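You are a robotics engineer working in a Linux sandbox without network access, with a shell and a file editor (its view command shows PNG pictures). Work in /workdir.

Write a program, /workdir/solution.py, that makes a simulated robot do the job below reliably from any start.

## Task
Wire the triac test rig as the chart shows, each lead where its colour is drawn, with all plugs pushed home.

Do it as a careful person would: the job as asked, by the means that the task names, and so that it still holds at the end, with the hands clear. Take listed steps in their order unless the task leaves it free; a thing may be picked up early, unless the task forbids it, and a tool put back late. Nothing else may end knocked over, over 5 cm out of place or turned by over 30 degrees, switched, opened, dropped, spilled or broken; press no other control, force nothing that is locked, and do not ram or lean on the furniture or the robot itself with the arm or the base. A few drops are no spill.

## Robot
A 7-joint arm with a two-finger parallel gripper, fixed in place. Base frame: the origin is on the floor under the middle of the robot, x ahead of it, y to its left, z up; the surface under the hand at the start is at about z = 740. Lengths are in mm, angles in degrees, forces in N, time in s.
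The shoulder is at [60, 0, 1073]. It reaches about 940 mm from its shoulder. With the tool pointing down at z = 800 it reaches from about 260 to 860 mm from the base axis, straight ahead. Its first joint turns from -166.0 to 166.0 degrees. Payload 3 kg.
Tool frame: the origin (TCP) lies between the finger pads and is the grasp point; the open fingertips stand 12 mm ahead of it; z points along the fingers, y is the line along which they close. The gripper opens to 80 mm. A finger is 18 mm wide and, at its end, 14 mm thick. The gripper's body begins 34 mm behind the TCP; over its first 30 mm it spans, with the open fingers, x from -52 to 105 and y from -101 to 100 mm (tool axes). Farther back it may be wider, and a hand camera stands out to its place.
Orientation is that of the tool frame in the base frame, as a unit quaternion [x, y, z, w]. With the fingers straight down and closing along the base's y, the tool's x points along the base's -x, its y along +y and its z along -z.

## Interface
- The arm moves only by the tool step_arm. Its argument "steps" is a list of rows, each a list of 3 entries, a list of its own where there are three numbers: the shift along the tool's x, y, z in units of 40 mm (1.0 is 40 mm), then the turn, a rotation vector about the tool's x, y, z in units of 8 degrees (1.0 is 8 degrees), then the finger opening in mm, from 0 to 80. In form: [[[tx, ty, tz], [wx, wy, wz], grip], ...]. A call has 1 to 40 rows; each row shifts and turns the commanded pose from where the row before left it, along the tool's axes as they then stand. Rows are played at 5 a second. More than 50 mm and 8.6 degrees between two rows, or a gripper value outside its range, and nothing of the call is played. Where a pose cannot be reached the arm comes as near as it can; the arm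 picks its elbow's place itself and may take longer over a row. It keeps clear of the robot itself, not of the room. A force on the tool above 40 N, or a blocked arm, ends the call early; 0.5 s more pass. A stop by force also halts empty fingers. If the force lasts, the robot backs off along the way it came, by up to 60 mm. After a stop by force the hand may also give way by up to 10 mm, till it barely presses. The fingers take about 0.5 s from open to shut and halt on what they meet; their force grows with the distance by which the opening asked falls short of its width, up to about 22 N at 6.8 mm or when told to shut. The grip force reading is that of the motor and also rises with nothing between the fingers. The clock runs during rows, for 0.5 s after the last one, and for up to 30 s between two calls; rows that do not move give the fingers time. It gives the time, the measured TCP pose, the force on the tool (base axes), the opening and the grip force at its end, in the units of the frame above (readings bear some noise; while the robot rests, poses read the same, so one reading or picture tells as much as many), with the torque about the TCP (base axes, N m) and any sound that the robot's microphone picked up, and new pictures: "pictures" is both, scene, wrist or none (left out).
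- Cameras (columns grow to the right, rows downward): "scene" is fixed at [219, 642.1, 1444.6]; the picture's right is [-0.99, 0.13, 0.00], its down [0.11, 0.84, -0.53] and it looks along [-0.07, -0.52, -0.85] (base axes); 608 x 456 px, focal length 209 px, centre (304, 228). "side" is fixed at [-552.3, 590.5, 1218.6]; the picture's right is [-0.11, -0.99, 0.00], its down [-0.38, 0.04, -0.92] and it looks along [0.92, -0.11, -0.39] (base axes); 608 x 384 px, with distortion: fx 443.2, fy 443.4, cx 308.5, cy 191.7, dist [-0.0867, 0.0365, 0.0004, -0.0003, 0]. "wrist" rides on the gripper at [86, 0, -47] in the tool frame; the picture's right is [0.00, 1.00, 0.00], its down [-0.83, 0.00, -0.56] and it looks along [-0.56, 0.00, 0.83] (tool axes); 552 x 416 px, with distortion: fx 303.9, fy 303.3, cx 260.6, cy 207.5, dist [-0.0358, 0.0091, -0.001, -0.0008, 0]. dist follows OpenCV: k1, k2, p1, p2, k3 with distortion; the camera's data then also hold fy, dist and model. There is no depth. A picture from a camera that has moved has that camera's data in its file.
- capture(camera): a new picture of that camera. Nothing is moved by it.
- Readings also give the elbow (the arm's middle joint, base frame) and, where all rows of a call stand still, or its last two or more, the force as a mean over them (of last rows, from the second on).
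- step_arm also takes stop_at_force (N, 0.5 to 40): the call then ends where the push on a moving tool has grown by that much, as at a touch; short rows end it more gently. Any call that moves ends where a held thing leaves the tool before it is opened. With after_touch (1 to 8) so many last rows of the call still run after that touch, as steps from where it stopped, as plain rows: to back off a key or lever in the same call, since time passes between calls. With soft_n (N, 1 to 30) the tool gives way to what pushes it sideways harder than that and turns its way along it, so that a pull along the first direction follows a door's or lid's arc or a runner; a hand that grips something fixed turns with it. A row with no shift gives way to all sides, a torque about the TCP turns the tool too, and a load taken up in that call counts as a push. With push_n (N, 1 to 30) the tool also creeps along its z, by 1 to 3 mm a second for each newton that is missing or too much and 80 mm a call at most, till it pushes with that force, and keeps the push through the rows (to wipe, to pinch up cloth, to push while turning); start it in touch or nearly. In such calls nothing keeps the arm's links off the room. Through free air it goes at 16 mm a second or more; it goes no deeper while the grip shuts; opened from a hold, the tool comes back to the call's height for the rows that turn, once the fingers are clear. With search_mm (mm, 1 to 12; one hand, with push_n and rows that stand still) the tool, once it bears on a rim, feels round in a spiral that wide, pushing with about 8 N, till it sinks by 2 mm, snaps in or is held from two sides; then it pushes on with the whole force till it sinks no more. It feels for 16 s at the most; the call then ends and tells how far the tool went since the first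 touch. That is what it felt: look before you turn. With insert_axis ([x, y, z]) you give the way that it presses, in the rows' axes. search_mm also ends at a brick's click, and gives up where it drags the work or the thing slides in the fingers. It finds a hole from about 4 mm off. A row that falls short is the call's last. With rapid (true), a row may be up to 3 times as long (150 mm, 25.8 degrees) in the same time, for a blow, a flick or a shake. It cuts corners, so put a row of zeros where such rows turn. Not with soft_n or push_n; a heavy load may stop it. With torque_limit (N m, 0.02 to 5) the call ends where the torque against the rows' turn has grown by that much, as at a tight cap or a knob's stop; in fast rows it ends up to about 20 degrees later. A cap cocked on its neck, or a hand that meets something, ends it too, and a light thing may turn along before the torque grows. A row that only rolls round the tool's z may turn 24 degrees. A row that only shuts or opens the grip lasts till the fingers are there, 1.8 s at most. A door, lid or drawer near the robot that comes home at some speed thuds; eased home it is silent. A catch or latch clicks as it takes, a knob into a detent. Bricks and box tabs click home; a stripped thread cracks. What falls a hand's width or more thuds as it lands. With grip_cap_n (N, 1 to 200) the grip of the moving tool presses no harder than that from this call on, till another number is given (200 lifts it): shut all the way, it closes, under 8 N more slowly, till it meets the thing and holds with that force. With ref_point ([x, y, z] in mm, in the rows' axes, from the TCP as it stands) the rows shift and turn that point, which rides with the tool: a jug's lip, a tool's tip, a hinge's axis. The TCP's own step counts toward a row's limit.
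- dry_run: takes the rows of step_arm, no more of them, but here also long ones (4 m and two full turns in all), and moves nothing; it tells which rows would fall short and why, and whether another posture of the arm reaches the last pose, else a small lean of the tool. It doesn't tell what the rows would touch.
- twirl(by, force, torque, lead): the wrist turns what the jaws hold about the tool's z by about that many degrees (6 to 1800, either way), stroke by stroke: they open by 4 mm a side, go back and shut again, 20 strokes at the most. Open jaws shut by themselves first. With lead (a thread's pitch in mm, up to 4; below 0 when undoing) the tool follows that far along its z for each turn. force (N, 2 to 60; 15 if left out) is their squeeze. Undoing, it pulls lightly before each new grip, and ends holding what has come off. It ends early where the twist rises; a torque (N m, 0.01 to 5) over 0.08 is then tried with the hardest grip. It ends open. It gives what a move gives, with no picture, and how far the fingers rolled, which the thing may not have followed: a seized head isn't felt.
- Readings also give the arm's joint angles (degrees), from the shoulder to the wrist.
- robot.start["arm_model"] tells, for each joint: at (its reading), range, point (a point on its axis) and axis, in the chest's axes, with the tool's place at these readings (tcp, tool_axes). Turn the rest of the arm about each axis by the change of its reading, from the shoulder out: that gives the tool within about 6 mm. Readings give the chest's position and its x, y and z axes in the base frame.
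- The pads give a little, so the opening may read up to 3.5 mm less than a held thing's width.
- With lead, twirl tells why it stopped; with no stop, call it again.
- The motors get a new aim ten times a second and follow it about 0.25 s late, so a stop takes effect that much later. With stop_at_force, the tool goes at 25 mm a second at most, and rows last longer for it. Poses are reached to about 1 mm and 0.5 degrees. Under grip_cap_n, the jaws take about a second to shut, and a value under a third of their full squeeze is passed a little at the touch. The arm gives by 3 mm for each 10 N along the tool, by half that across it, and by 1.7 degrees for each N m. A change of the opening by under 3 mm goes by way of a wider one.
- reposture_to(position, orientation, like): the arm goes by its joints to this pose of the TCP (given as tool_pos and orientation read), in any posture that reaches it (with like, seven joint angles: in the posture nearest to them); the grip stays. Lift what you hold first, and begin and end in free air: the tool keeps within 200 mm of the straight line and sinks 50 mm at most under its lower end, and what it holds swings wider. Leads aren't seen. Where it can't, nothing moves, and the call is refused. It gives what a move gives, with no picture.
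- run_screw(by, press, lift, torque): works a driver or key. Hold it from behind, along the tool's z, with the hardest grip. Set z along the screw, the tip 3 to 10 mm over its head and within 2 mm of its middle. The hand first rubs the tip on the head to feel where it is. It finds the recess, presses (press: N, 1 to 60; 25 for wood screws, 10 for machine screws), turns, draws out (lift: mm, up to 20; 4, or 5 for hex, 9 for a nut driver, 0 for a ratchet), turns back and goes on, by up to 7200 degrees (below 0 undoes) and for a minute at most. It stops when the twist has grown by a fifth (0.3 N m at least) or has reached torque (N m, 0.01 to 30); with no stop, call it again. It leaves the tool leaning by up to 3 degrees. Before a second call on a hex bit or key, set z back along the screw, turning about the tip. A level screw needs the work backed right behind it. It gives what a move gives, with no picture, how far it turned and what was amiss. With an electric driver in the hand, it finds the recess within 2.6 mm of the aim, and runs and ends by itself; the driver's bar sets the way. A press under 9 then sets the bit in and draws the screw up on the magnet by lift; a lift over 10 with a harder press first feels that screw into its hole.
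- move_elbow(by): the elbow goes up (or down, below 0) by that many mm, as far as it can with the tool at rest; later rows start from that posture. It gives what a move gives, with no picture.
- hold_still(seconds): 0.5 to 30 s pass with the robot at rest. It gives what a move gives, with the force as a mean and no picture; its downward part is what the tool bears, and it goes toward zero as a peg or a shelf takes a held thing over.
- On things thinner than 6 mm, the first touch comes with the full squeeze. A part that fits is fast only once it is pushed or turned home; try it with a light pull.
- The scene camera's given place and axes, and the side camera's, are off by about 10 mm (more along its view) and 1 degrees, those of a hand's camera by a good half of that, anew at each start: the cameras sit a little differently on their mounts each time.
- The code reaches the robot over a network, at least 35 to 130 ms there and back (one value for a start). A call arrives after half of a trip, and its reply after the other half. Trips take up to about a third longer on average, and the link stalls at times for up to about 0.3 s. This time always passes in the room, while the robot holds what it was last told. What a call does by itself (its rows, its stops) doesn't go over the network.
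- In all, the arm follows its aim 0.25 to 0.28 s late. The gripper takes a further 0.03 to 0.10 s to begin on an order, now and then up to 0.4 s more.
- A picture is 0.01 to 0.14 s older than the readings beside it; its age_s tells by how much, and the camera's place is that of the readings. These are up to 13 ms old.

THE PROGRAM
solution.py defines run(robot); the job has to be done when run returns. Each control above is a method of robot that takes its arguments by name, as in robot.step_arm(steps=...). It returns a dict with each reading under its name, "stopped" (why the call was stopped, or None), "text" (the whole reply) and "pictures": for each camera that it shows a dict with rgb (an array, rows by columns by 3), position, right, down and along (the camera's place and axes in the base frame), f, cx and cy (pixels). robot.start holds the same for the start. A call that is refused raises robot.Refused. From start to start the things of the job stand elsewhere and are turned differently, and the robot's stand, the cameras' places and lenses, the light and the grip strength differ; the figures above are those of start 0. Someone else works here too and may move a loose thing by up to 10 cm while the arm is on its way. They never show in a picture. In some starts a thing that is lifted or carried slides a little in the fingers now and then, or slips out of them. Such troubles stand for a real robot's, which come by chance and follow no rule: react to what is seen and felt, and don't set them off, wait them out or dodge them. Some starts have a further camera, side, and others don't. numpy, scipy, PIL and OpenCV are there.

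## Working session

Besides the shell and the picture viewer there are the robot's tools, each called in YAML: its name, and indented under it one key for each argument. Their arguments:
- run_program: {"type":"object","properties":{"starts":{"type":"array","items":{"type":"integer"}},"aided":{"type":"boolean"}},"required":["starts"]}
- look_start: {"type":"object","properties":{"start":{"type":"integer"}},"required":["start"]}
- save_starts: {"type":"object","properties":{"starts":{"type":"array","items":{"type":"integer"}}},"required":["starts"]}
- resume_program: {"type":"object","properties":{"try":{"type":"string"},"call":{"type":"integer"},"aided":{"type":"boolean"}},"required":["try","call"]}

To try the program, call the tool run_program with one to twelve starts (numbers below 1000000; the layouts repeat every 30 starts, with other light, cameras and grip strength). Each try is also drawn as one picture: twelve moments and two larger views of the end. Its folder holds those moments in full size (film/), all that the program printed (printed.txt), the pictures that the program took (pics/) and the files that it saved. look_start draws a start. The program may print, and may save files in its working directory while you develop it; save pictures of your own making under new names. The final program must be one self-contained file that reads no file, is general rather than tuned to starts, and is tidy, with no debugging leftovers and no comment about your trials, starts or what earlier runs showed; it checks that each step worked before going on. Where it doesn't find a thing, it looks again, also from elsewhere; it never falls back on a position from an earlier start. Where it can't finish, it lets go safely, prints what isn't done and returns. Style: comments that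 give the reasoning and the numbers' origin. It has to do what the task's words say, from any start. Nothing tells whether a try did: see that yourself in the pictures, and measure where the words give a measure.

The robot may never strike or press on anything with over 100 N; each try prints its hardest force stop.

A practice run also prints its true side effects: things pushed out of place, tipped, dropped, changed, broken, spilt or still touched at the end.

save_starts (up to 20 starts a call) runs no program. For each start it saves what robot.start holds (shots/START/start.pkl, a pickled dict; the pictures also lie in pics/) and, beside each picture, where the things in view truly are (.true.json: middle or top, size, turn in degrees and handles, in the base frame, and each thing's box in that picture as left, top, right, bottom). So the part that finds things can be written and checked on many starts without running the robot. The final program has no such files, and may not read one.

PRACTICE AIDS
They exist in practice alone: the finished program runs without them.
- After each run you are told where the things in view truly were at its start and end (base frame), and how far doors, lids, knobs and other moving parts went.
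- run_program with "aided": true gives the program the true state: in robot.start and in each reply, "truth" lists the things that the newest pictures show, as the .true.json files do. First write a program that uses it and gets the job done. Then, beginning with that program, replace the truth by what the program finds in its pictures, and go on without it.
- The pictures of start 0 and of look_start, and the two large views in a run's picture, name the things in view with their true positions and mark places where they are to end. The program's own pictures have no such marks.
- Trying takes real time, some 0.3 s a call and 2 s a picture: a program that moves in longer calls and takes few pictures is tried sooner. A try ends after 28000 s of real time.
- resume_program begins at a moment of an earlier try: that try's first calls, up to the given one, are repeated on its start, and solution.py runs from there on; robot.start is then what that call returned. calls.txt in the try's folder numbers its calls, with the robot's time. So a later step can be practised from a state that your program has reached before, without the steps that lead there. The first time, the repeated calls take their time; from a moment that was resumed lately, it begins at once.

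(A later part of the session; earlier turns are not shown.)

```bash
cd /workdir && cat src/c_see.py
```

```text
# ------------------------------------------------------------------------------ seeing colours

# (log R/G, log B/G) of the leads, less that of the bench's green, which takes out the camera's
# colour cast. White and black are the same grey and are told apart by their brightness.
LEADS = {'red': (1.32, 0.06), 'orange': (1.02, -0.66), 'yellow': (0.45, -1.10),
         'blue': (-0.22, 0.76), 'white': (0.27, 0.14), 'black': (0.27, 0.14)}
BENCH_CHROMA = np.array([-0.29, -0.16])
FINGER_HALF, FINGER_THICK, FINGER_TIP = 9.0, 14.0, 12.0     # from the task's text


def ramp(value, low, high):
    return np.clip((value - low) / (high - low), 0.0, 1.0)


def mix_of(colour):
    """Shares of R, G and B, in which a blend of two colours lies on the line between them."""
    rgb = np.exp(np.insert(colour, 1, 0.0, axis=-1)) * np.float32([0.75, 1.0, 0.85])
    return rgb / rgb.sum(-1, keepdims=True)


@functools.lru_cache(maxsize=None)
def lens_rays(shape, focal, centre, dist):
    """The ray of each pixel, in the camera's axes."""
    pixels = np.stack(np.indices(shape)[::-1], -1).reshape(-1, 1, 2).astype(float)
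    lens = np.array([[focal[0], 0, centre[0]], [0, focal[1], centre[1]], [0, 0, 1]])
    flat = cv2.undistortPoints(pixels, lens, np.array(dist)).reshape(shape + (2,))
    return unit(np.dstack([flat, np.ones(shape)]))


class Sight:
    """A hand-camera picture in the rig frame, sorted into bench and the leads' colours.

    share[colour] is how much of each pixel has that colour, and thing how much is not bench.
    Both count only where valid: against the bench, and not behind the fingers."""

    def __init__(self, view, tool_pos, tool_frame, opening):
        self.view = view
        self.rays = lens_rays(view.rgb.shape[:2], tuple(view.focal), tuple(view.centre),
                              tuple(view.dist)) @ view.axes.T
        landing = view.pos - self.rays * (view.pos[2] / np.minimum(self.rays[..., 2:], -1e-3))
        self.valid = (landing[..., 1] < -1.0) & ~self.fingers(tool_pos, tool_frame, opening)
        self.sort_colours()

    def fingers(self, tool_pos, tool_frame, opening):
        """The pixels that the fingers may hide."""
        eye, rays = (self.view.pos - tool_pos) @ tool_frame, self.rays @ tool_frame
        hidden = np.zeros(rays.shape[:2], bool)
        for x in np.linspace(-FINGER_HALF - 1, FINGER_HALF + 1, 6):
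            at = eye + rays * ((x - eye[0]) / np.minimum(rays[..., :1], -1e-3))
            aside, back = np.abs(at[..., 1]) - opening / 2, FINGER_TIP + 1.5 - at[..., 2]
            hidden |= (back > 0) & (aside > -2) & (aside < FINGER_THICK + 5 + 2 * back)
        return hidden

    def sort_colours(self):
        rgb = cv2.GaussianBlur(self.view.rgb.astype(np.float32), (0, 0), 0.6)
        colour, light = chroma(rgb), np.log(rgb[..., 1] + 4.0)
        green = self.valid & (np.abs(colour - BENCH_CHROMA).max(-1) < 0.16)
        bench = np.median(colour[green], 0) if green.sum() > 2000 else BENCH_CHROMA
        green = (self.valid & (np.abs(colour - bench).max(-1) < 0.09)).astype(np.uint8)
        # The floor beyond the bench is grey as well. The bench is the hull of all that is green.
        solid = cv2.findNonZero(cv2.morphologyEx(green, cv2.MORPH_OPEN, np.ones((7, 7))))
        top = np.zeros_like(green)
        if solid is not None:
            cv2.fillConvexPoly(top, cv2.convexHull(solid), 1)
        self.valid &= cv2.erode(top, np.ones((3, 3))) > 0
        # The hand shades the bench, so brightness is measured against the bench nearby.
        weight = green.astype(np.float32) + 1e-4
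        light = light - cv2.blur(light * weight, (91, 91)) / cv2.blur(weight, (91, 91))
        offset = mix_of(colour - bench.astype(np.float32)) - mix_of(np.zeros(2, np.float32))
        blend, miss = {}, {}
        for name, lead in LEADS.items():
            line = mix_of(np.float32(lead)) - mix_of(np.zeros(2, np.float32))
            blend[name] = offset @ line / (line @ line)
            miss[name] = np.linalg.norm(offset - np.clip(blend[name], 0, 1.5)[..., None] * line,
                                        axis=-1)
        hues = [name for name in LEADS if name not in ('white', 'black')]
        nearest = np.min([miss[name] for name in hues], 0)
        share = {name: ramp(blend[name], 0.3, 0.75) * (miss[name] <= nearest) for name in hues}
        tinted = np.max(list(share.values()), 0)
        # A blurred edge of red or orange on green looks grey too. Half a pixel of white
        # outshines the other half of green; half a pixel of black hardly changes its hue.
        grey = (1 - ramp(miss['white'], 0.04, 0.07)) * (1 - cv2.dilate(tinted, np.ones((3, 3))))
        pale = grey * ramp(blend['white'], 0.5, 0.85)
        share['white'] = pale * ramp(light, -0.3, 0.0)
        # From far up a black cable is three pixels wide, and the camera blurs hues more than that.
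        faint = (0.0, 0.25) if self.view.pos[2] > 220 else (0.2, 0.55)
        black = grey * ramp(blend['black'], *faint) * ramp(-light, 0.35, 0.6)
        # The shine along a black barrel is black too; the shaded rim of another lead is not.
        shine = np.minimum(cv2.morphologyEx(black, cv2.MORPH_CLOSE, np.ones((9, 9))), pale)
        black = np.maximum(black, shine * (light < 0.1))
        share['white'] *= 1 - black
        share['black'] = black * (1 - cv2.dilate(np.maximum(tinted, share['white']), np.ones((5, 5))))
        thing = np.max([tinted, share['black'], pale], 0)
        self.share = {name: (s * self.valid).astype(np.float32) for name, s in share.items()}
        self.thing = (thing * self.valid).astype(np.float32)

    def others(self, colour):
        return np.max([s for name, s in self.share.items() if name != colour], 0)

    def covers(self, points):
        """Which points of a grid are seen against the bench."""
        return self.view.sample(points, self.valid.astype(np.float32)) > 0.99

    def around(self, plug, margin):
        """The window of the picture that holds a plug and margin mm around it."""
        ends = np.array([plug.point(TAIL[0]), plug.point(PIN[1])])
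        px = self.view.project((ends[:, None] + (6 + margin) * np.r_[np.eye(3), -np.eye(3)]))
        (left, top), (right, bottom) = px.min((0, 1)).clip(0), px.max((0, 1)).clip(0) + 1
        return slice(int(top), int(bottom)), slice(int(left), int(right))


def read_chart(view):
    """The lead's colour for each socket, or None if the chart is not clearly read.

    The chart leans behind the boxes and shows the sockets as a row of dots, spaced like the real
    ones at three quarters of the size. From each dot a line of the lead's colour runs down over
    plain paper."""
    xs, ups = np.arange(-350.0, 400.0), np.arange(-80.0, 30.0)
    sheet = grid(np.array([0.0, 197.0, 224.0]), X, direction(0, 68.7), xs, ups)
    image = view.sample(sheet).astype(np.float32)
    best = (0.0, None)
    for slope, row in itertools.product((-0.03, 0.0, 0.03), range(20, len(ups) - 20, 3)):
        band = cv2.warpAffine(image, np.array([[1, 0, 0], [slope, 1, row - 6 - slope * len(xs) / 2]]),
                              (len(xs), 12), flags=cv2.INTER_LINEAR | cv2.WARP_INVERSE_MAP)
        line = np.log(band.mean(0) + 4.0)
        # The paper is the middle value of the 25 mm around; the lines are 6 mm wide.
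        paper = median_filter(line, (25, 1))
        ink = np.log(cv2.blur(band, (5, 1)).mean(0) + 4.0) - paper
        strength = np.convolve(np.minimum(np.abs(line - paper).max(-1), 0.4), np.ones(7) / 7, 'same')
        for scale in np.arange(0.69, 0.81, 0.004):
            dots = np.round(SOCKET_X * scale).astype(int)
            middles = np.arange(20 - dots[0], len(xs) - 20 - dots[-1])[:, None] + dots
            between = np.maximum(strength[middles - 12], strength[middles + 12])
            score = (strength[middles] - between).mean(1) - 0.5 * paper[middles, 0].std(1)
            if score.max() > best[0]:
                best = (score.max(), ink[middles[score.argmax()]])
    if best[0] < 0.15:
        return None
    # Log R, G, B of the printed lines against the paper, scaled to their strongest part.
    printed = {'red': (-0.2, -0.95, -1), 'orange': (0, -0.52, -1), 'yellow': (0, -0.17, -1),
               'blue': (-1, -0.66, -0.17), 'white': (0.05, 0.05, 0.05), 'black': (-1, -1, -1)}
    names = 2 * list(printed)
    inks = best[1] / np.maximum(np.abs(best[1]).max(-1, keepdims=True), 0.6)
    cost = np.linalg.norm(inks[:, None] - [printed[name] for name in names], axis=-1)
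    dots, chosen = linear_sum_assignment(cost)
    read_chart.d=(best[0],inks,cost[dots,chosen])  # DEV
    return [names[i] for i in chosen] if cost[dots, chosen].max() < 0.7 else None


# -------------------------------------------------------------------------------- seeing plugs

# A plug's parts as (from, to, radius) along its axis from the middle of its barrel.
BARREL, PIN = (-15.0, 15.0, 6.0), (15.0, 32.0, 2.0)
SLEEVE, TAIL = (-24.0, -15.0, 3.0), (-36.0, -24.0, 2.0)
CABLE_RADIUS = 2.0
SEATED_Y = -14.0                 # the middle of a barrel that is pushed home


class Plug:
    """A plug of some colour: the middle of its barrel, and the axis toward its pin."""
    body, ends = (BARREL, SLEEVE), (PIN, TAIL)      # what must show the colour, and what may
    radius = BARREL[2]

    def __init__(self, colour, centre, axis, fit=0.0):
        self.colour, self.centre, self.axis, self.fit = colour, centre, axis, fit

    @property
    def heading(self):
        return heading_of(self.axis)

    @property
    def pitch(self):
        return np.degrees(np.arcsin(self.axis[2]))

    def point(self, along):
        return self.centre + along * self.axis

    def moved(self, centre, axis):
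        return type(self)(self.colour, centre, axis, self.fit)

    def miss(self, eye, rays, *parts):
        """By how many mm the rays from eye pass outside the parts; below 0 where they hit."""
        offset = eye - self.centre
        slope, ahead = rays @ self.axis, offset @ self.axis
        sine = np.sqrt(np.maximum(1 - slope ** 2, 1e-6))
        aside = np.abs(rays @ np.cross(offset, self.axis)) / sine
        along = ahead - (rays @ offset - slope * ahead) / sine ** 2 * slope
        misses = []
        for start, end, radius in parts:
            beyond = np.abs(along - (start + end) / 2) - (end - start) / 2
            chord = np.sqrt(np.maximum(radius ** 2 - aside ** 2, 0.0))
            misses.append(np.maximum(aside - radius, beyond * sine - np.abs(slope) * chord))
        return np.min(misses, 0)


class Stretch(Plug):
    """A short piece of cable, seen and grasped like a thin plug."""
    radius = CABLE_RADIUS
    body, ends = ((-9.0, 9.0, radius),), ((9.0, 20.0, 3.0), (-20.0, -9.0, 3.0))


def fit_plug(sights, plug, pose, spread):
    """Fit a plug's outline to its colour in the pictures.

    pose(p) is the plug for the numbers p, which are about 0 give or take spread. The result's
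    fit is the share of its barrel that shows the colour, less that of the rim around it."""
    data = []
    for sight in sights:
        window = sight.around(plug, 8.0)
        rays, own = sight.rays[window], sight.share[plug.colour][window]
        # Another lead may lie over the plug, so its pixels tell nothing.
        use = ((plug.miss(sight.view.pos, rays, *plug.body) < 7.0) & sight.valid[window]
               & (sight.others(plug.colour)[window] < 0.4))
        stride = 1 + use.sum() // 1500
        pixel = np.linalg.norm(plug.centre - sight.view.pos) / sight.view.focal[0]
        data.append((sight.view.pos, rays[use][::stride], own[use][::stride], pixel))

    def misfit(p, blur):
        model, errors = pose(p), []
        for eye, rays, own, pixel in data:
            must, may = (ramp(-model.miss(eye, rays, *parts), -blur * pixel, blur * pixel)
                         for parts in (plug.body, plug.ends))
            errors.append(own - np.clip(own, must, np.maximum(must, may)))
        return np.concatenate(errors + [p / spread])

    p = np.zeros(len(spread))
    for blur in (4.0, 1.3):
        p = least_squares(misfit, p, args=(blur,), x_scale=spread, max_nfev=10, ftol=1e-3).x
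    model = pose(p)
    inner, rim = [np.zeros(1)], [np.zeros(1)]
    for eye, rays, own, _ in data:
        miss = model.miss(eye, rays, plug.body[0])
        inner.append(own[miss < -0.5])
        rim.append(own[(miss > 1.5) & (miss < 4.0)])
    model.fit = np.concatenate(inner).mean() - np.concatenate(rim).mean()
    return model


def fit_lying(sights, plug):
    """Refine a plug on the bench. Its height and pitch are free where two pictures tell them."""
    def pose(p):
        lift, pitch = p[3:] if len(p) > 3 else (0.0, 0.0)
        return plug.moved(plug.centre + [p[0], p[1], lift],
                          direction(plug.heading + p[2], plug.pitch + pitch))

    spread = np.array([5.0, 5.0, 10.0, 2.0, 4.0])
    return fit_plug(sights, plug, pose, spread if len(sights) > 1 else spread[:3])


def along_and_aside(heading, reach):
    """For a square of 1 mm cells, how far each is along and beside a line through its middle."""
    x, y = np.meshgrid(*2 * [np.arange(-reach, reach + 1)])
    ahead = direction(heading)
    return x * ahead[0] + y * ahead[1], np.abs(x * ahead[1] - y * ahead[0])


@functools.lru_cache(maxsize=None)
def plug_pattern(heading):
    """Weights, at 1 mm a cell, that respond to a barrel with its sleeve and cable behind it."""
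    along, aside = along_and_aside(heading, 42)
    zones = [(1.0, (np.abs(along) < 14) & (aside < 5)),
             (-0.7, (np.abs(along) < 14) & (aside > 9.5) & (aside < 13)),
             (-0.3, (np.abs(along) > 20) & (np.abs(along) < 26) & (aside > 4) & (aside < 7)),
             (0.2, (along < -18) & (along > -25) & (aside < 3)),
             (-0.2, (along > 18) & (along < 25) & (aside < 3)),
             (0.3, (along < -32) & (along > -41) & (aside < 6)),
             (-0.15, (along > 33) & (along < 41) & (aside < 6))]
    return sum(weight * zone / zone.sum() for weight, zone in zones).astype(np.float32)


# A plan is the part of the bench where leads may lie, seen from above at 1 mm a cell.
PLAN_X, PLAN_Y = np.arange(-400.0, 400.0), np.arange(-340.0, 40.0)


def plan_points(height):
    return grid(Z * height, X, Y, PLAN_X, PLAN_Y)


def passing_under(own, other):
    """The cells of two plans where the one colour has a gap that the other fills."""
    gaps = cv2.morphologyEx(own, cv2.MORPH_CLOSE, np.ones((9, 9))) - own
    return np.minimum(gaps, cv2.dilate(other, np.ones((3, 3))))


def cell_of(point):
    return int(round(point[0] - PLAN_X[0])), int(round(point[1] - PLAN_Y[0]))


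def find_plugs(sight, colour):
    """The plugs of a colour that lie on the bench in a picture."""
    points, plugs = plan_points(BARREL[2]), []
    plan = sight.view.sample(points, sight.share[colour])
    plan += passing_under(plan, sight.view.sample(points, sight.others(colour)))
    for _ in range(6):
        # Only barrels are thick: a cable fills less than half of a 9 mm square.
        _, thick, _, spot = cv2.minMaxLoc(cv2.blur(plan, (9, 9)))
        if thick < 0.7:
            break
        patch = cv2.getRectSubPix(plan, (117, 117), spot)
        score, place, heading = max(
            (peak(cv2.matchTemplate(patch, plug_pattern(heading), cv2.TM_CCORR)) + (heading,)
             for heading in range(-180, 180, 8)), key=lambda found: found[0])
        x, y = place - 16 + [PLAN_X[spot[0]], PLAN_Y[spot[1]]]
        cv2.circle(plan, spot, 6, 0, -1)
        if score > 0.7:
            plug = fit_lying([sight], Plug(colour, np.array([x, y, BARREL[2]]), direction(heading)))
            cv2.line(plan, cell_of(plug.point(-14)), cell_of(plug.point(14)), 0, 16)
            whole = sight.covers(np.array([[plug.point(-28), plug.point(17)]])).all()
            plug.score = score  # DEV
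            if plug.fit > 0.6 and whole:
                plugs.append(plug)
    return plugs


def find_stretches(sight, colour):
    """Straight pieces of a lead's cable with room for a finger on each side, the barest first."""
    points, headings = plan_points(CABLE_RADIUS), range(-90, 90, 10)
    own = sight.view.sample(points, sight.share[colour])
    busy = np.maximum(sight.view.sample(points, sight.thing), ~sight.covers(points))
    scores = []
    for heading in headings:
        along, aside = along_and_aside(heading, 28)
        core, beside = (np.abs(along) < 11) & (aside < 1.5), (np.abs(along) < 13) & (aside > 5)
        scores.append(cv2.filter2D(own, -1, np.float32(core / core.sum()))
                      - 8 * cv2.filter2D(busy, -1, np.float32(beside / beside.sum())))
    best, stretches = np.max(scores, 0), []
    for _ in range(12):
        _, score, _, (column, row) = cv2.minMaxLoc(best)
        if score < 0.4:
            break
        heading = headings[np.argmax([s[row, column] for s in scores])]
        stretches.append(Stretch(colour, points[row, column], direction(heading), score))
        cv2.circle(best, (column, row), 20, 0, -1)
    return stretches


def seated_plug(colour, socket, y=SEATED_Y):
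    return Plug(colour, socket_place(socket) + y * Y, Y)


def fit_seated(sight, socket, colour):
    """The plug of that colour that sticks in a socket, or None."""
    # Only the barrel's rear end and the sleeve are seen against the bench. That end is where
    # the colour begins to fill a strip twice as wide as the cable.
    ys = np.arange(-62.0, -17.0)
    strip = grid(socket_place(socket), X, Y, np.arange(-4.0, 5.0), ys)
    thick = np.nonzero(sight.view.sample(strip, sight.share[colour]).mean(1) > 0.8)[0]
    if len(thick) < 3:
        return None
    start = seated_plug(colour, socket, ys[thick[0]] - BARREL[0] + 4)
    plug = fit_plug([sight], start, lambda p: start.moved(start.centre + [p[0], p[1], 0.0], Y),
                    np.array([1.0, 5.0]))
    return plug if plug.fit > 0.5 else None
```

```bash
cd /workdir && cat src/b_rig.py dev/hooks.py dev/build.py dev/sm.sh dev/sg.py dev/ld.py dev/exp.py; ls runs
```

```text
# ---------------------------------------------------------------------------- finding the rig

def guess_rig(views):
    """Rig frame, to some 30 mm and 10 degrees, from the colours of the boxes' tops."""
    cell = 8.0
    span = np.arange(-1200.0, 1201.0, cell)
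    plane = grid(Z * (BENCH_Z + BOX_HEIGHT), X, Y, span, span)
    likeness = np.zeros(plane.shape[:2] + (len(BOX_TOPS),), np.float32)
    for view in views:
        seen, shown = chroma(view.sample(plane)), view.shows(plane)
        for k, (_, _, colour) in enumerate(BOX_TOPS):
            likeness[..., k] += shown * np.exp(-((seen - colour) ** 2).sum(-1) / (2 * 0.17 ** 2))
    likeness /= len(views)
    middle, best = (len(span) - 1) / 2, (0.0, None)
    for turn in np.arange(-180.0, 180.0, 3.0):
        turned = cv2.warpAffine(likeness, cv2.getRotationMatrix2D((middle, middle), turn, 1),
                                plane.shape[:2])
        # A product, so that all four tops have to be there; the sockets face the robot.
        score = (span > 250)[:, None] * 1.0
        for k, (x, width, _) in enumerate(BOX_TOPS):
            mean = cv2.blur(turned[..., k], (int(width / cell) | 1, int(BOX_DEPTH / cell) | 1))
            score = score * (0.03 + np.roll(mean, (-round(BOX_DEPTH / 2 / cell),
                                                   -round(x / cell)), (0, 1)))
        row, column = np.unravel_index(score.argmax(), score.shape)
        if score[row, column] > best[0]:
            origin = Frame(turn=turn).outward([span[column], span[row], BENCH_Z])
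            best = (score[row, column], Frame(origin, turn))
    return best[1]


def ring_match(image, cell):
    """Likeness to a socket: pale rings of radius 7.6 and 2.75 mm with dark metal between."""
    span = np.arange(-round(8.5 / cell), round(8.5 / cell) + 1) * cell
    r = np.hypot(*np.meshgrid(span, span))
    pattern = np.exp(-((r - 7.6) / 0.8) ** 2) + 0.6 * np.exp(-((r - 2.75) / 0.7) ** 2)
    score = cv2.matchTemplate(image, pattern.astype(np.float32), cv2.TM_CCOEFF_NORMED,
                              mask=(r < 8.4).astype(np.float32))
    return np.where(np.abs(score) <= 1.0, score, 0.0)


def find_socket_row(view):
    """(socket, pixel) of the sockets in a picture whose rig frame is only a guess."""
    grey = view.grey()
    xs, ys, zs = np.arange(-400, 400, 0.5), np.arange(-120, 120, 1.0), np.arange(-17, 18) * 0.5
    score = np.array([ring_match(view.sample(grid(Y * y + Z * SOCKET_Z, X, Z, xs, zs), grey),
                                 0.5)[0] for y in ys])
    rows, columns = np.nonzero((score > 0.6) & (score == cv2.dilate(score, np.ones((15, 31)))))
    rings = np.c_[xs[17 + columns], ys[rows], np.full(len(rows), SOCKET_Z)]
    # Try two rings as two sockets far apart. The camera's mounting error scales the row by up
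    # to a tenth. The row has stretches of four sockets that look alike, so ask for eight.
    best = []
    for left, right in itertools.permutations(rings, 2):
        for i, j in itertools.product(range(3), range(9, 12)):
            along = (right - left) / (SOCKET_X[j] - SOCKET_X[i])
            if abs(np.linalg.norm(along) - 1) < 0.1 and abs(along[1]) < 0.4 * along[0]:
                row = left + (SOCKET_X - SOCKET_X[i])[:, None] * along
                gaps = np.linalg.norm(row[:, None] - rings, axis=-1)
                found = [(k, view.project(rings[g.argmin()])) for k, g in enumerate(gaps)
                         if g.min() < 4]
                best = max(best, found, key=len)
    return best if len(best) >= 8 else []


def socket_place(k):
    return np.array([SOCKET_X[k], 0.0, SOCKET_Z])


def spot_sockets(view, reach):
    """(socket, pixel) of each socket that is seen within reach mm of where it is expected."""
    cell, grey, found = 0.25, view.grey(), []
    span = np.arange(-round((8.5 + reach) / cell), round((8.5 + reach) / cell) + 1) * cell
    for k in range(len(SOCKET_X)):
        score = ring_match(view.sample(grid(socket_place(k), X, Z, span, span), grey), cell)
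        match, place = peak(score)
        dx, dz = (place - (len(score) - 1) / 2) * cell
        point = socket_place(k) + dx * X + dz * Z
        if match > 0.78 and view.shows(point, 14):
            found.append((k, view.project(point)))
    return found


def adjust(sightings, frame, mount):
    """Fit the rig frame and the hand camera's mounting error to all sockets seen so far.

    Returns both, and the median misfit in pixels."""
    def misfit(p):
        rig = Frame(p[:3], p[3])
        return np.concatenate([(view.seen_in(rig, p[4:]).project(
            np.array([socket_place(k) for k, _ in found])) - [px for _, px in found]).ravel()
            for view, found in sightings])

    def cost(p):
        # Rings are found to 0.3 px; the task gives the mounting error as about 5 mm, 0.6 degrees.
        return np.r_[misfit(p) / 0.3, p[4:7] / 7.0, p[7:] / 0.7, (p[2] - BENCH_Z) / 5.0]

    p = least_squares(cost, np.r_[frame.origin, frame.turn, mount], loss='soft_l1',
                      x_scale='jac').x
    return Frame(p[:3], p[3]), p[4:], np.median(np.abs(misfit(p)))


import pickle, time
np.set_printoptions(suppress=True, linewidth=200, precision=1)
_n = [0]
def note(*a):
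    print(*[round(float(x), 2) if isinstance(x, (float, np.floating)) else x for x in a], file=open('note.txt', 'a'))
_KEYS = ('time','tool_pos','orientation','ft_force','mean force','ft_torque','opening','grip_force','joint angles','elbow','chest position','chest axes')
def note_reply(arm, options):
    r = arm.reply
    extra = [l for l in r['text'].split('\n') if l.split(':')[0] not in _KEYS and not l.startswith(('joints allow', 'stops so far', 'stopped'))]
    line = f"      t={r['time']} {arm.pos} F{arm.force} op {r['opening']} {list(options)} {r['stopped']} {extra}"
    print(line, file=open('moves.txt', 'a'))
    if (r['stopped'] and 'as much as was asked' not in r['stopped']) or any('snap' not in e for e in extra): note(line[:250])
def _name(tag):
    _n[0] += 1
    note('    [pic %02d %s]' % (_n[0], tag))
    return 'd%02d_%s' % (_n[0], tag)
def _outline(im, s, p, col):
    m = p.miss(s.view.pos, s.rays, *p.body, p.ends[0])
    cs, _ = cv2.findContours((m < 0).astype(np.uint8), cv2.RETR_LIST, cv2.CHAIN_APPROX_NONE); cv2.drawContours(im, cs, -1, col, 1)
def _bgr(s): return np.clip(s.view.rgb[..., ::-1] * 1.3, 0, 255).astype(np.uint8).copy()
def _dump(name, sights, **kw):
    pickle.dump(dict(sights=[(s.view.__dict__, s.args) for s in sights], **kw), open(name + '.pkl', 'wb'))
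def note_survey(job, plugs):
    note('survey t=%.0f' % job.arm.reply['time'], ' '.join('%s(%.0f,%.0f,%.0f)' % (p.colour[:3], *p.centre[:2], p.heading) for p in sorted(plugs, key=lambda p: p.centre[0])), 'taken', len(job.taken))
    xs, ys = np.arange(-370., 420), np.arange(30., -330, -1)
    g = grid(Z * 5, X, Y, xs, ys); im = np.zeros(g.shape, np.uint8); best = np.full(g.shape[:2], 1e9)
    for s in job.bench.sights:
        d = np.where(s.view.shows(g), np.abs(g[..., 0] - s.view.pos[0]), 1e9)
        im[d < best] = s.view.sample(g, _bgr(s))[d < best]; best = np.minimum(best, d)
    for p in plugs:
        a, b = [(int(q[0] - xs[0]), int(ys[0] - q[1])) for q in (p.point(-15), p.point(32))]
        cv2.line(im, a, b, (255, 0, 255), 1); cv2.circle(im, b, 2, (255, 0, 255), -1)
    name = _name('survey'); cv2.imwrite(name + '.jpg', im); _dump(name, job.bench.sights, taken=job.taken)
def note_sights(tag, sights, plug):
    ims = [_bgr(s) for s in sights]
    for im, s in zip(ims, sights): _outline(im, s, plug, (255, 0, 255))
    name = _name(tag); cv2.imwrite(name + '.jpg', np.hstack(ims)); _dump(name, sights, plug=plug.__dict__)
def note_grasp(clutter, plug, g, *more):
    note('  grasp', g and ('along %.0f skew %.0f tilt %.0f open %.0f w %.0f lift %.1f cost %.1f' % ((g.point - plug.centre) @ plug.axis, wrap(g.heading - plug.heading), g.tilt, g.opening, g.width, g.lift, g.cost), [int(i) for i in g.info]), *more)
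    ims = []
    for s, f in zip(clutter.sights, clutter.on_bench):
        im = _bgr(s); _outline(im, s, plug, (255, 0, 255))
        cs, _ = cv2.findContours(f.astype(np.uint8), cv2.RETR_LIST, cv2.CHAIN_APPROX_NONE); cv2.drawContours(im, cs, -1, (0, 255, 0), 1)
        if g:
            for side in (-1, 1):
                c = np.array([(x, side * (g.opening / 2 + y), 12) for x, y in ((-9, 0), (9, 0), (9, 14), (-9, 14))])
                cv2.polylines(im, [np.int32(s.view.project(g.tcp() + c @ g.axes.T))], True, (0, 255, 255), 1)
        c = np.clip(s.view.project(plug.centre), 0, 999)
        ims.append(cv2.getRectSubPix(im, (280, 300), (float(c[0]), float(c[1] - 20)))[::-1, ::-1])
    name = _name('grasp'); cv2.imwrite(name + '.jpg', np.hstack(ims)); _dump(name, clutter.sights, plug=plug.__dict__)
def note_hand(job, tag):
    s = job.arm.sight(); name = _name(tag)
    cv2.imwrite(name + '.jpg', np.clip(s.view.rgb[::-1, ::-1, ::-1] * 1.8, 0, 255).astype(np.uint8)); _dump(name, [s])
_init = Sight.__init__
def _keep(self, view, *a):
    self.args = a; _init(self, view, *a)
Sight.__init__ = _keep

import sys,glob,re
src=''.join(open(f).read() for f in sorted(glob.glob('/workdir/src/[a-z]_*.py')))
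if 'final' in sys.argv: src=''.join(l for l in src.splitlines(True) if not l.rstrip().endswith('# DEV'))
else: src+=open('/workdir/dev/hooks.py').read()
for a in sys.argv[1:]:
    if a.endswith('.py'): src+='\n'+open(a).read()
compile(src,'s','exec'); open('/workdir/solution.py','w').write(src); print(len(src.splitlines()),'lines')
#!/bin/bash
# short summary of the troubles in runs
for d in "$@"; do echo "== $d $(grep -c '^survey' $d/note.txt) surveys; $(tail -1 $d/printed.txt | cut -c1-150)"; grep -n -i 'FAILED\|RIM\|False\|REFIT\|DRAW\|grasp None\|gone\|badfit\|push home\|^check \|  t=' $d/note.txt | cut -c1-${W:-190}; done
# show grasp pickles: picture and colour map, cropped
from ld import *
ims=[]
for f in sys.argv[1:]:
    S,p,d=lp('../runs/'+f+'.pkl')
    a=[crop(np.clip(bgr(s.view.rgb)*1.3,0,255).astype(np.uint8),s,p,260,200,1)[::-1,::-1] for s in S]
    b=[crop(paint(s),s,p,260,200,1)[::-1,::-1] for s in S]
    while len(a)<3: a.append(a[0]*0); b.append(b[0]*0)
    ims+=a+b
mont(ims,6,'../v/m.png',1.0)
import sys,pickle,json,glob,os; sys.path.insert(0,'/workdir/dev')
from mont import *
def lib():
    ns={}
    for f in sorted(glob.glob('/workdir/src/[a-z]_*.py')): exec(compile(open(f).read(),f,'exec'),ns)
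    return ns
globals().update({k:v for k,v in lib().items() if not k.startswith('__')})
np.set_printoptions(suppress=True,linewidth=170,precision=2)
def vfile(p):
    d=json.load(open(p[:-4]+'.json')); d['rgb']=cv2.imread(p)[...,::-1].copy(); return View(d)
def vdict(d):
    v=View.__new__(View); v.__dict__.update(d); return v
def bgr(im): return np.ascontiguousarray(im[...,::-1])
def load(d):
    L=pickle.load(open(d+'/log.pkl','rb')); fr=Frame(*L['frame']); return fr,L['mount'],[(t,vdict(v)) for t,v,p,o in L['log']]
PAL={'red':(0,0,255),'orange':(0,140,255),'yellow':(0,255,255),'blue':(255,80,0),'white':(255,255,255),'black':(255,0,255)}
def paint(s):
    im=np.zeros(s.view.rgb.shape,np.float32)+s.thing[...,None]*70
    for n,c in PAL.items(): im=im*(1-s.share[n][...,None])+s.share[n][...,None]*np.array(c)
    im[~s.valid]=im[~s.valid]*.4+(0,50,0)
    return im.astype(np.uint8)
def outline(im,s,p,col=(0,255,0),k=1):
    m=np.min([p.miss(s.view.pos,s.rays,q) for q in (BARREL,SLEEVE,PIN)],0).astype(np.float32)
    if k>1: m=cv2.resize(m,None,fx=k,fy=k,interpolation=cv2.INTER_LINEAR)
    cs,_=cv2.findContours((m<0).astype(np.uint8),cv2.RETR_LIST,cv2.CHAIN_APPROX_NONE); cv2.drawContours(im,cs,-1,col,1); return im
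def truth(st):
    T={}
    for c in ['scene','side','wrist']:
        for t in json.load(open(f'/workdir/shots/{int(st)%30}/pics/000_{c}.true.json'))['things']:
            if 'plug' in t['name']: T[tuple(t['centre'])]=t
    return T
def lp(f):
    d=pickle.load(open(f,'rb')); S=[Sight(vdict(v),*a) for v,a in d['sights']]
    p=None
    if 'plug' in d: p=Plug.__new__(Plug); p.__dict__.update(d['plug'])
    return S,p,d
def crop(im,s,p,w=130,h=170,k=2):
    c=s.view.project(p.centre); return cv2.resize(cv2.getRectSubPix(im,(w,h),(float(c[0]),float(c[1]))),None,fx=k,fy=k,interpolation=cv2.INTER_NEAREST)
def run(robot):
    job = Job(robot); arm = job.arm
    job.find_rig(); arm.grip = 11.0
    axes = tool_axes(0, 10)
    def err(g): 
        e = arm.pos - g; return '(%.1f %.1f %.1f)' % tuple(e)
    def J(tag): note(tag, arm.pos, np.array(arm.reply['joint angles']), np.array(arm.reply['elbow']))
    rng = np.random.default_rng(1)
    for k in (0, 3, 6, 11, 8, 2):
        mouth = socket_place(k) + [0, -38, 8]
        for way in 'AB':
            far = np.array([SOCKET_X[k] + rng.uniform(-130, 130), -160, 75.]); far[0] = np.clip(far[0], -280, 280)
            job.travel((far, tool_axes(rng.uniform(-50, 50), 10)))
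            out = []
            if way == 'A':
                ready = mouth - 12 * Y
                arm.move((ready + [0, -25, 33], axes), (ready, axes), step=25.); out.append(err(ready))
                for _ in range(2): arm.play([STILL + [arm.grip]] * 2); out.append('still' + err(ready))
                arm.settle(ready, axes, .8); out.append('settled' + err(ready))
                arm.move((mouth, axes), step=2.5, stop_at_force=6.); out.append(err(mouth))
            else:
                ready = mouth - 20 * Y
                arm.move((ready + [0, -25, 33], axes), (ready - 15 * Y, axes), (ready, axes), step=(25., 25., 8.)); out.append(err(ready))
                for y in (-11, -4, 0):
                    arm.move((mouth + y * Y, axes), step=2.5, stop_at_force=6.); out.append(err(mouth + y * Y))
            note(k, way, *out)
    J('before')
    for x0, x1 in ((-90, 150), (200, 90), (0, 250), (260, -100)):
        job.travel((np.array([x0, -140, 75.]), tool_axes(-50, 10))); J('low')
        top = hanging_over(x0, -140.)
        arm.move(((arm.pos + top[0]) / 2, tool_axes(0, 12)), step=30.); J('mid')
        arm.move(top, step=30.); J('top')
        over, ax = hanging_over(x1, -118.)
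        arm.move((over, ax), step=30.); J('over')
        arm.move((over - 45 * Z, ax), (over + [0, -120, -190], tool_axes(0, 14)), step=25.); J('flat')
        arm.move((np.array([x1, -170, 160.]), tool_axes(0, 10)), step=30.); J('bow')
    note(robot.start['arm_model'])
003_start14
004_start0
005_start0
006_start0
007_start23
007_start4
007_start5
008_start4
008_start5
008_start6
008_start8
009_start0
010_start0
010_start4
011_start31
011_start32
011_start33
011_start37
011_start39
011_start40
012_start37
012_start8
```

```bash
cd /workdir && cat runs/012_start37/note.txt | cut -c1-200 | tail -32; cat runs/012_start8/note.txt | tail -26 | cut -c1-160
```

```text
11 A (0.3 -0.1 -1.5) still(0.5 0.1 -1.7) still(0.5 0.1 -1.7) settled(-0.0 -0.1 0.4) (0.6 -0.2 0.1)
11 B (0.6 0.2 -0.7) (0.7 -0.2 0.1) (-0.1 -1.1 -0.8) (-0.3 0.6 -0.9)
8 A (1.7 0.5 -0.2) still(1.2 0.3 -0.4) still(1.2 0.3 -0.5) settled(0.0 -0.4 -0.5) (0.0 -1.3 0.3)
8 B (-1.4 1.1 -0.5) (0.3 0.4 0.6) (0.4 -0.4 -0.3) (-0.5 0.1 0.1)
2 A (-2.3 0.0 -1.4) still(-2.0 -0.4 -1.4) still(-2.0 -0.4 -1.5) settled(-0.1 -0.3 0.0) (-0.1 -0.4 -0.3)
2 B (0.0 0.2 -2.4) (-0.1 -0.5 -0.3) (-0.4 0.6 0.1) (-0.1 -0.1 0.6)
before [-166.1  -38.1   42.6] [ 89.3  46.2 -23.1 102.9  26.5  26.8   6. ] [  92.9  280.  1238.7]
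low [ -89.7 -140.9   74.7] [110.6  35.  -42.9 127.5  32.2  26.1  50.1] [  29.1  236.2 1297.1]
mid [ -91.2 -114.   266.3] [115.1   7.6 -53.  125.9   3.6  38.6  14.9] [  77.9  111.9 1381.1]
top [-89.7 -90.8 460.5] [115.9 -10.5 -49.8 114.3 -21.5  50.2  30.8] [ 120.7   23.4 1391.4]
over [149.4 -67.3 460.3] [112.4 -19.  -67.8 114.  -21.4  49.4   7.4] [ 158.8  -38.8 1382. ]
flat [ 149.8 -188.   270.1] [ 98.9 -25.2 -63.6 144.1 -34.3  37.7  15.6] [ 148.9  -89.6 1377.5]
bow [ 150.4 -170.6  159.8] [ 145.9  -16.7 -113.2  142.   -31.5   24.8   13.2] [ 203.9   -7.3 1364.8]
low [ 200.5 -139.6   74.6] [ 157.9  -38.5 -128.2  127.7  -68.5   37.    86.3] [ 303.5  -31.1 1290.9]
mid [ 200.6 -116.7  268.1] [128.3 -41.1 -89.7 125.6 -51.4  52.9  20.6] [ 251.5 -114.2 1311.9]
top [201.6 -90.2 460.4] [120.1 -41.7 -70.1 113.9 -46.2  60.7  17.7] [ 222.7 -124.2 1327.9]
over [ 89.7 -65.8 459.7] [130.2 -34.  -71.8 113.  -43.9  57.6  26.8] [ 219.7  -69.8 1348.7]
flat [  88.8 -189.   269.2] [115.9 -38.3 -71.2 143.1 -52.5  47.7  35.6] [ 205.2 -124.8 1338.6]
bow [  90.2 -170.6  160.3] [ 140.8  -32.4 -101.6  140.2  -57.5   35.8   38.2] [ 252.7  -54.1 1330.7]
low [  -1.4 -140.2   74.6] [ 163.9  -62.7 -107.5  126.4  -86.3   64.4  112.1] [ 363.6   -5.6 1193.6]
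mid [   0.1 -117.1  267.4] [150.6 -61.4 -82.6 125.4 -72.5  71.6  52.4] [ 334.5  -65.2 1233.6]
top [  0.5 -89.8 460.2] [149.1 -56.1 -66.  113.1 -67.6  78.4  47.8] [ 310.1  -59.6 1277.6]
over [249.2 -66.5 459.6] [134.7 -66.8 -67.9 105.  -70.8  80.1  22.4] [ 307.7 -142.  1226.4]
flat [ 249.  -188.8  270.3] [115.1 -75.8 -76.5 134.4 -76.6  76.7  27.1] [ 259.1 -240.4 1170.6]
bow [ 250.1 -170.6  159.1] [121.9 -77.1 -91.2 131.7 -86.   71.9  28.7] [ 294.1 -219.4 1140.8]
low [ 260.5 -139.5   75.5] [ 133.1  -77.4 -102.1  123.7  -96.2   71.7   83. ] [ 331.6 -170.2 1124.5]
mid [ 260.6 -115.3  268.2] [129.  -75.  -80.7 119.4 -77.4  79.5  24.7] [ 312.7 -180.7 1170.2]
top [259.7 -91.6 460.1] [131.  -69.7 -64.9 108.7 -71.6  82.2  23.1] [ 301.4 -166.4 1213.9]
over [-98.7 -67.6 458.4] [163.5 -46.3 -75.  105.3 -63.8  73.9  52.4] [ 286.5   15.9 1307.6]
flat [-101.4 -188.1  270.5] [153.5 -51.3 -78.3 134.6 -68.   64.9  66.3] [ 308.5  -33.3 1281.8]
bow [ -99.  -171.4  160.3] [163.7 -63.  -94.3 131.5 -81.1  65.7  69.4] [ 353.6   -3.8 1211.9]
{'at': [77.57, -29.87, 0.3, 143.61, 0.16, 66.26, 77.77], 'range': [[-164.0, 164.0], [-99.0, 99.0], [-164.0, 164.0], [6.0, 174.0], [-164.0, 164.0], [-33.0, 179.0], [-209.0, 119.0]], 'point': [[60.0, 0.
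before [-166.   -38.4   41.9] [88.9 45.4 -3.6 98.1 -8.5 29.4 48.9] [  71.9  284.7 1233.9]
low [ -88.3 -140.3   73.5] [103.9  28.1 -16.5 124.1  -5.1  28.9  98.5] [  27.4  219.  1312.6]
mid [ -91.3 -111.5  269.7] [ 94.9   6.5  -9.6 122.3  -9.6  42.7  47. ] [  62.   115.9 1380.7]
top [-88.2 -91.4 457.3] [ 93.1  -4.   -6.4 110.4 -20.2  56.4  50.4] [  68.9   59.2 1394.6]
over [149.9 -69.2 459. ] [ 89.7 -24.1 -25.1 129.6 -24.1  50.2  31.4] [  95.7  -59.5 1392.2]
flat [ 149.  -186.4  273.1] [ 87.4 -29.  -24.2 158.  -26.7  38.4  39.5] [  91.3  -86.8 1386.2]
bow [ 149.3 -170.4  159.8] [ 90.5  -6.6 -29.9 158.4 -18.6  18.6  32.6] [ 101.3   33.3 1394.4]
low [ 198.9 -141.1   73.5] [ 90.1  15.  -31.4 151.9  -5.4  11.2  70. ] [ 102.5  151.6 1363.5]
mid [ 198.6 -118.3  267.6] [ 93.5 -19.9 -39.  148.7 -24.6  37.   27.8] [ 117.1  -43.3 1392. ]
top [203.4 -90.1 460.9] [ 90.5 -32.  -29.9 133.8 -27.8  52.9  29.1] [ 101.8 -105.4 1379.4]
over [ 89.8 -65.7 457.9] [ 96.8 -19.3 -25.7 125.3 -24.7  51.6  37.9] [  96.8  -28.3 1396.1]
flat [  91.  -189.1  269. ] [ 96.2 -24.1 -24.7 154.4 -27.   38.1  47.1] [ 100.6  -55.5 1393.6]
bow [  89.3 -170.7  159. ] [ 98.6  -2.8 -29.2 154.4 -15.3  19.3  38.3] [  92.4   62.6 1390.9]
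low [  -3.1 -140.    75.2] [108.2  23.6 -26.7 134.7   0.3  24.3  88.4] [  35.4  198.5 1335. ]
mid [  -0.3 -113.3  267.8] [103.   -2.7 -25.3 134.3 -12.1  38.3  41. ] [  80.8   66.  1394.6]
top [  0.2 -90.4 462.2] [102.7 -14.5 -21.8 120.2 -24.2  55.   46.7] [  88.9   -0.6 1399. ]
over [247.9 -66.6 457.9] [ 95.2 -32.2 -39.1 131.3 -31.2  52.5  25.8] [ 122.3 -107.2 1375.1]
flat [ 252.6 -190.9  268.8] [ 86.  -40.  -40.8 161.6 -39.8  42.7  32.5] [ 100.2 -159.5 1357.9]
bow [ 251.9 -166.7  161.3] [ 98.2 -13.6 -56.  160.4 -33.1  20.   27.6] [ 132.9  -21.5 1391.5]
low [ 257.5 -140.7   74.6] [ 95.1  16.6 -40.3 153.8  13.    8.3  48.5] [  99.3  154.9 1359.7]
mid [ 260.5 -115.7  267.4] [106.7 -30.8 -59.9 147.4 -40.7  44.1  31.3] [ 166.  -103.2 1366.8]
top [257.4 -86.3 460.6] [102.4 -41.  -43.5 133.2 -40.3  58.2  31.7] [ 152.  -148.9 1351.6]
over [-101.3  -71.   459.3] [118.1   0.2 -31.9 105.5 -19.5  56.6  49.8] [  66.9   83.8 1388.9]
flat [ -96.8 -188.7  270.7] [116.7  -2.6 -25.  133.5 -17.4  40.3  58.5] [  66.6   70.4 1389.6]
bow [ -99.9 -169.4  160.1] [111.2  13.5 -21.6 132.4  -4.2  28.1  49.2] [  35.4  148.4 1362.6]
{'at': [68.59, -1.77, 1.03, 125.11, 0.03, 56.68, 69.59], 'range': [[-164.0, 164.0], [-99.0, 99.0], [-164.0, 164.0], [6.0, 174.0], [-164.0, 164.0], [-33.0, 179.0
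```

```bash
cd /workdir && W=150 bash dev/sm.sh runs/011_* | grep -v ':check' | head -120
```

```text
== runs/011_start31 13 surveys; taken [0, 1, 2, 3, 4, 5, 6, 7, 8, 9, 10, 11] t 949.8
12:  RIM [-0.4  0.3 -0.6]
13:      t=95.2 [-18.8 -25.2  41.9] F[ 1.6 -4.4 -0.6] op 10.9 ['push_n', 'search_mm', 'insert_axis'] stopped in row 2: it sank and bears again, or is 
48:  RIM [ 1.1 -1.4 -0.8]
49:      t=263.3 [127.8 -30.9  40.3] F[ 0.  -4.3 -1.6] op 11.2 ['push_n', 'search_mm', 'insert_axis'] stopped in row 2: it sank and bears again, or is
67:  RIM [-0.3  1.6 -0.6]
68:      t=349.1 [ 87.1 -23.   40.3] F[ 1.8 -4.  -0. ] op 11.4 ['push_n', 'search_mm', 'insert_axis'] stopped in row 2: it sank and bears again, or is
82:  grasp None socket 10 place [ 107. -150.    6.]
91:  grasp None socket 0 place [-123. -150.    6.]
95:  grasp None socket 0 place [-123. -150.    6.]
104:  grasp None socket 10 place [ 107. -150.    6.]
106:DRAW OUT orange
118:  grasp None socket 0 place [-123. -150.    6.]
122:  grasp None socket 0 place [-123. -150.    6.]
124:DRAW OUT yellow
135:    [pic 38 gone]
137:    [pic 39 gone]
138:DRAW OUT yellow
139:    [pic 40 gone]
140:    [pic 41 gone]
142:    [pic 42 badfit]
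144:    [pic 43 badfit]
152:  grasp None socket 9 place [ 290. -150.    6.]
160:  RIM [-1.   0.7 -0.9]
161:      t=698.9 [166.8 -25.3  43.4] F[ 1.3 -3.8 -0. ] op 10.7 ['push_n', 'search_mm', 'insert_axis'] stopped in row 2: it sank and bears again, or i
173:DRAW OUT yellow
175:  grasp None
177:    [pic 53 gone]
178:    [pic 54 gone]
194:  RIM [-0.9 -0.  -0.3]
195:      t=864.6 [-271.3  -25.    40.8] F[ 0.5 -5.6 -0.2] op 11.3 ['push_n', 'search_mm', 'insert_axis'] stopped in row 2: it sank and bears again, o
203:  RIM [-0.  -6.3 -0.7]
204:  pushed [ -0.  -24.3  -0.7] False [ 0.4 -1.4  0.6]
== runs/011_start32 6 surveys; taken [0, 1, 2, 3, 4, 5, 6, 7, 8, 9, 10, 11] t 565.2
29:  RIM [ 0.3  1.  -0.4]
30:      t=182.7 [-165.2  -21.4   40.6] F[ 1.9 -6.   0.4] op 11.3 ['push_n', 'search_mm', 'insert_axis'] stopped in row 2: it sank and bears again, or
89:  RIM [ 0.9  4.4 -0.6]
90:      t=468.7 [-58.9 -20.5  41.8] F[ 1.7 -6.   0.8] op 11.3 ['push_n', 'search_mm', 'insert_axis'] stopped in row 2: it sank and bears again, or is
108:  RIM [-1.2  1.1 -1.6]
109:      t=552.7 [-125.2  -23.7   42.3] F[ 1.3 -5.3  0.2] op 11.0 ['push_n', 'search_mm', 'insert_axis'] stopped in row 2: it sank and bears again, o
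== runs/011_start33 9 surveys; taken [0, 1, 2, 3, 4, 5, 6, 7, 8, 9, 10, 11] t 741.4
32:  grasp None socket 0 place None
40:  grasp None socket 0 place None
42:REFIT yellow
44:      t=220.9 [-59.3 -53.1  41.4] F[-0.1  0.4  0.6] op 11.4 [] None ['heard: pop']
46:  RIM [-1.   1.  -0.2]
47:      t=250.6 [-271.3  -22.3   42. ] F[ 1.6 -4.2  0. ] op 11.4 ['push_n', 'search_mm', 'insert_axis'] stopped in row 2: it sank and bears again, or
98:      t=478.1 [-43.5 -97.4 156.5] F[-0.9 -1.3  1.4] op 11.0 [] stopped in row 11: the force on the tool passed its limit at 42 N (the readings are 
130:  grasp None socket 8 place None
138:  grasp None socket 8 place None
140:REFIT white
142:      t=669.0 [271.3 -54.8  42.8] F[ 0.1 -0.6  0.2] op 11.2 [] None ['heard: pop']
144:  RIM [-0.3  1.7 -0.7]
145:      t=700.3 [272.2 -25.2  42.9] F[ 1.6 -4.3  1.3] op 11.1 ['push_n', 'search_mm', 'insert_axis'] stopped in row 2: it sank and bears again, or i
== runs/011_start37 10 surveys; taken [0, 1, 2, 3, 4, 5, 6, 7, 8, 9, 10, 11] t 734.6
19:  pushed [-0.5 -2.9 -0.7] False [2.3 2.7 0.9]
82:  RIM [ 0.7 -0.3 -0.5]
83:      t=410.8 [-271.9  -23.5   39.3] F[ 0.5 -6.  -0.3] op 11.0 ['push_n', 'search_mm', 'insert_axis'] stopped in row 2: it sank and bears again, or
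84:  pushed [ 0.  -5.4 -3.1] False [ 0.5 -1.3 -0.5]
102:  grasp None socket 11 place [ 150. -150.    6.]
109:      t=497.8 [ -40.8 -129.2  123.3] F[-3.3 10.4 -9.5] op 11.5 [] stopped in row 10: the force on the tool passed its limit at 52 N (the readings 
110:      t=500.4 [ -42.8 -143.1   91.3] F[-3.3 13.4 -4.5] op 11.5 [] stopped in row 6: the force on the tool passed its limit at 51 N (the readings a
146:  RIM [ 0.3 -7.9  0. ]
147:  pushed [  0.3 -25.9   0. ] False [ 0.1 -2.5  0.7]
149:      t=677.9 [148.9 -52.  193.5] F[ 0.8 -0.   0.7] op 0.2 [] None ['out of reach, approached as far as the arm can: row 2 (row 2: joint 1 at its 
150:      t=679.1 [148.2 -51.9 193.3] F[ 0.5  0.4 -1. ] op 0.2 [] None ['out of reach, approached as far as the arm can: row 1 (row 1: joint 1 at its 
151:      t=680.3 [142.9 -53.1 192.8] F[0.  0.8 0.2] op 0.2 [] None ['out of reach, approached as far as the arm can: row 1 (row 1: joint 1 at its end
154:      t=685.8 [  10.9 -132.9  246.7] F[-0.1  0.6 -0.6] op 0.2 [] None ['out of reach, approached as far as the arm can: row 4 (row 4: joint 1 at i
164:      t=717.2 [149.  -51.5 193.3] F[-0.1 -0.5 -0.5] op 0.0 [] None ['out of reach, approached as far as the arm can: row 2 (row 2: joint 1 at its 
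165:      t=718.4 [148.4 -52.2 192.9] F[ 0.1 -0.7 -0.4] op 0.0 [] None ['out of reach, approached as far as the arm can: row 1 (row 1: joint 1 at its 
166:      t=719.6 [146.6 -52.2 192.9] F[ 0.9 -0.4 -0.1] op 0.0 [] None ['out of reach, approached as far as the arm can: row 1 (row 1: joint 1 at its 
169:      t=724.8 [144.7 -53.1 192.3] F[1.3 0.1 0.7] op 0.0 [] None ['out of reach, approached as far as the arm can: row 3 (row 3: joint 1 at its end
170:      t=726.8 [143.1 -52.7 192.3] F[0.5 0.1 0. ] op 0.0 [] None ['out of reach, approached as far as the arm can: row 1 (row 1: joint 1 at its end
171:      t=727.9 [142.1 -53.2 193.2] F[ 0.1 -0.4  0.2] op 0.0 [] None ['out of reach, approached as far as the arm can: row 1 (row 1: joint 1 at its 
174:      t=732.3 [146.5 -52.7 192. ] F[-0.5  0.2 -0.6] op 0.0 [] None ['out of reach, approached as far as the arm can: row 3 (row 3: joint 1 at its 
175:      t=733.4 [145.3 -53.2 192. ] F[ 0.4 -0.6 -0.3] op 0.0 [] None ['out of reach, approached as far as the arm can: row 1 (row 1: joint 1 at its 
176:      t=734.6 [143.9 -52.7 191.8] F[-0.3  0.4 -0.5] op 0.0 [] None ['out of reach, approached as far as the arm can: row 1 (row 1: joint 1 at its 
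== runs/011_start39 10 surveys; taken [0, 1, 2, 3, 4, 5, 6, 7, 8, 9, 10, 11] t 794.7
53:  RIM [ 0.2  1.3 -0. ]
54:      t=292.2 [270.8 -21.7  42.4] F[-1.5 -4.   0.4] op 11.1 ['push_n', 'search_mm', 'insert_axis'] stopped in row 2: it sank and bears again, or is
61:  grasp None socket 0 place [-122. -150.    6.]
65:  grasp None socket 0 place [-122. -150.    6.]
91:  grasp None socket 9 place [ 290. -150.    6.]
100:  grasp None socket 9 place [ 290. -150.    6.]
102:DRAW OUT orange
107:  PICK FAILED [-0.5  1.2  0.6]
112:  PICK FAILED [ 0.  -0.8  0.9]
135:  RIM [ 1.  -0.8  0.3]
136:      t=640.0 [-61.1 -27.4  40.9] F[-0.2 -5.3  0.1] op 10.7 ['push_n', 'search_mm', 'insert_axis'] stopped in row 2: it sank and bears again, or i
137:  pushed [-1.1 -4.6 -1. ] False [0.  0.6 1.6]
== runs/011_start40 6 surveys; taken [0, 1, 2, 3, 4, 5, 6, 7, 8, 9, 10, 11] t 540.8
88:  RIM [ 0.1 -0.7 -0.7]
89:      t=450.1 [-59.2 -22.   42. ] F[ 1.6 -5.8  1. ] op 10.8 ['push_n', 'search_mm', 'insert_axis'] stopped in row 2: it sank and bears again, or is
```

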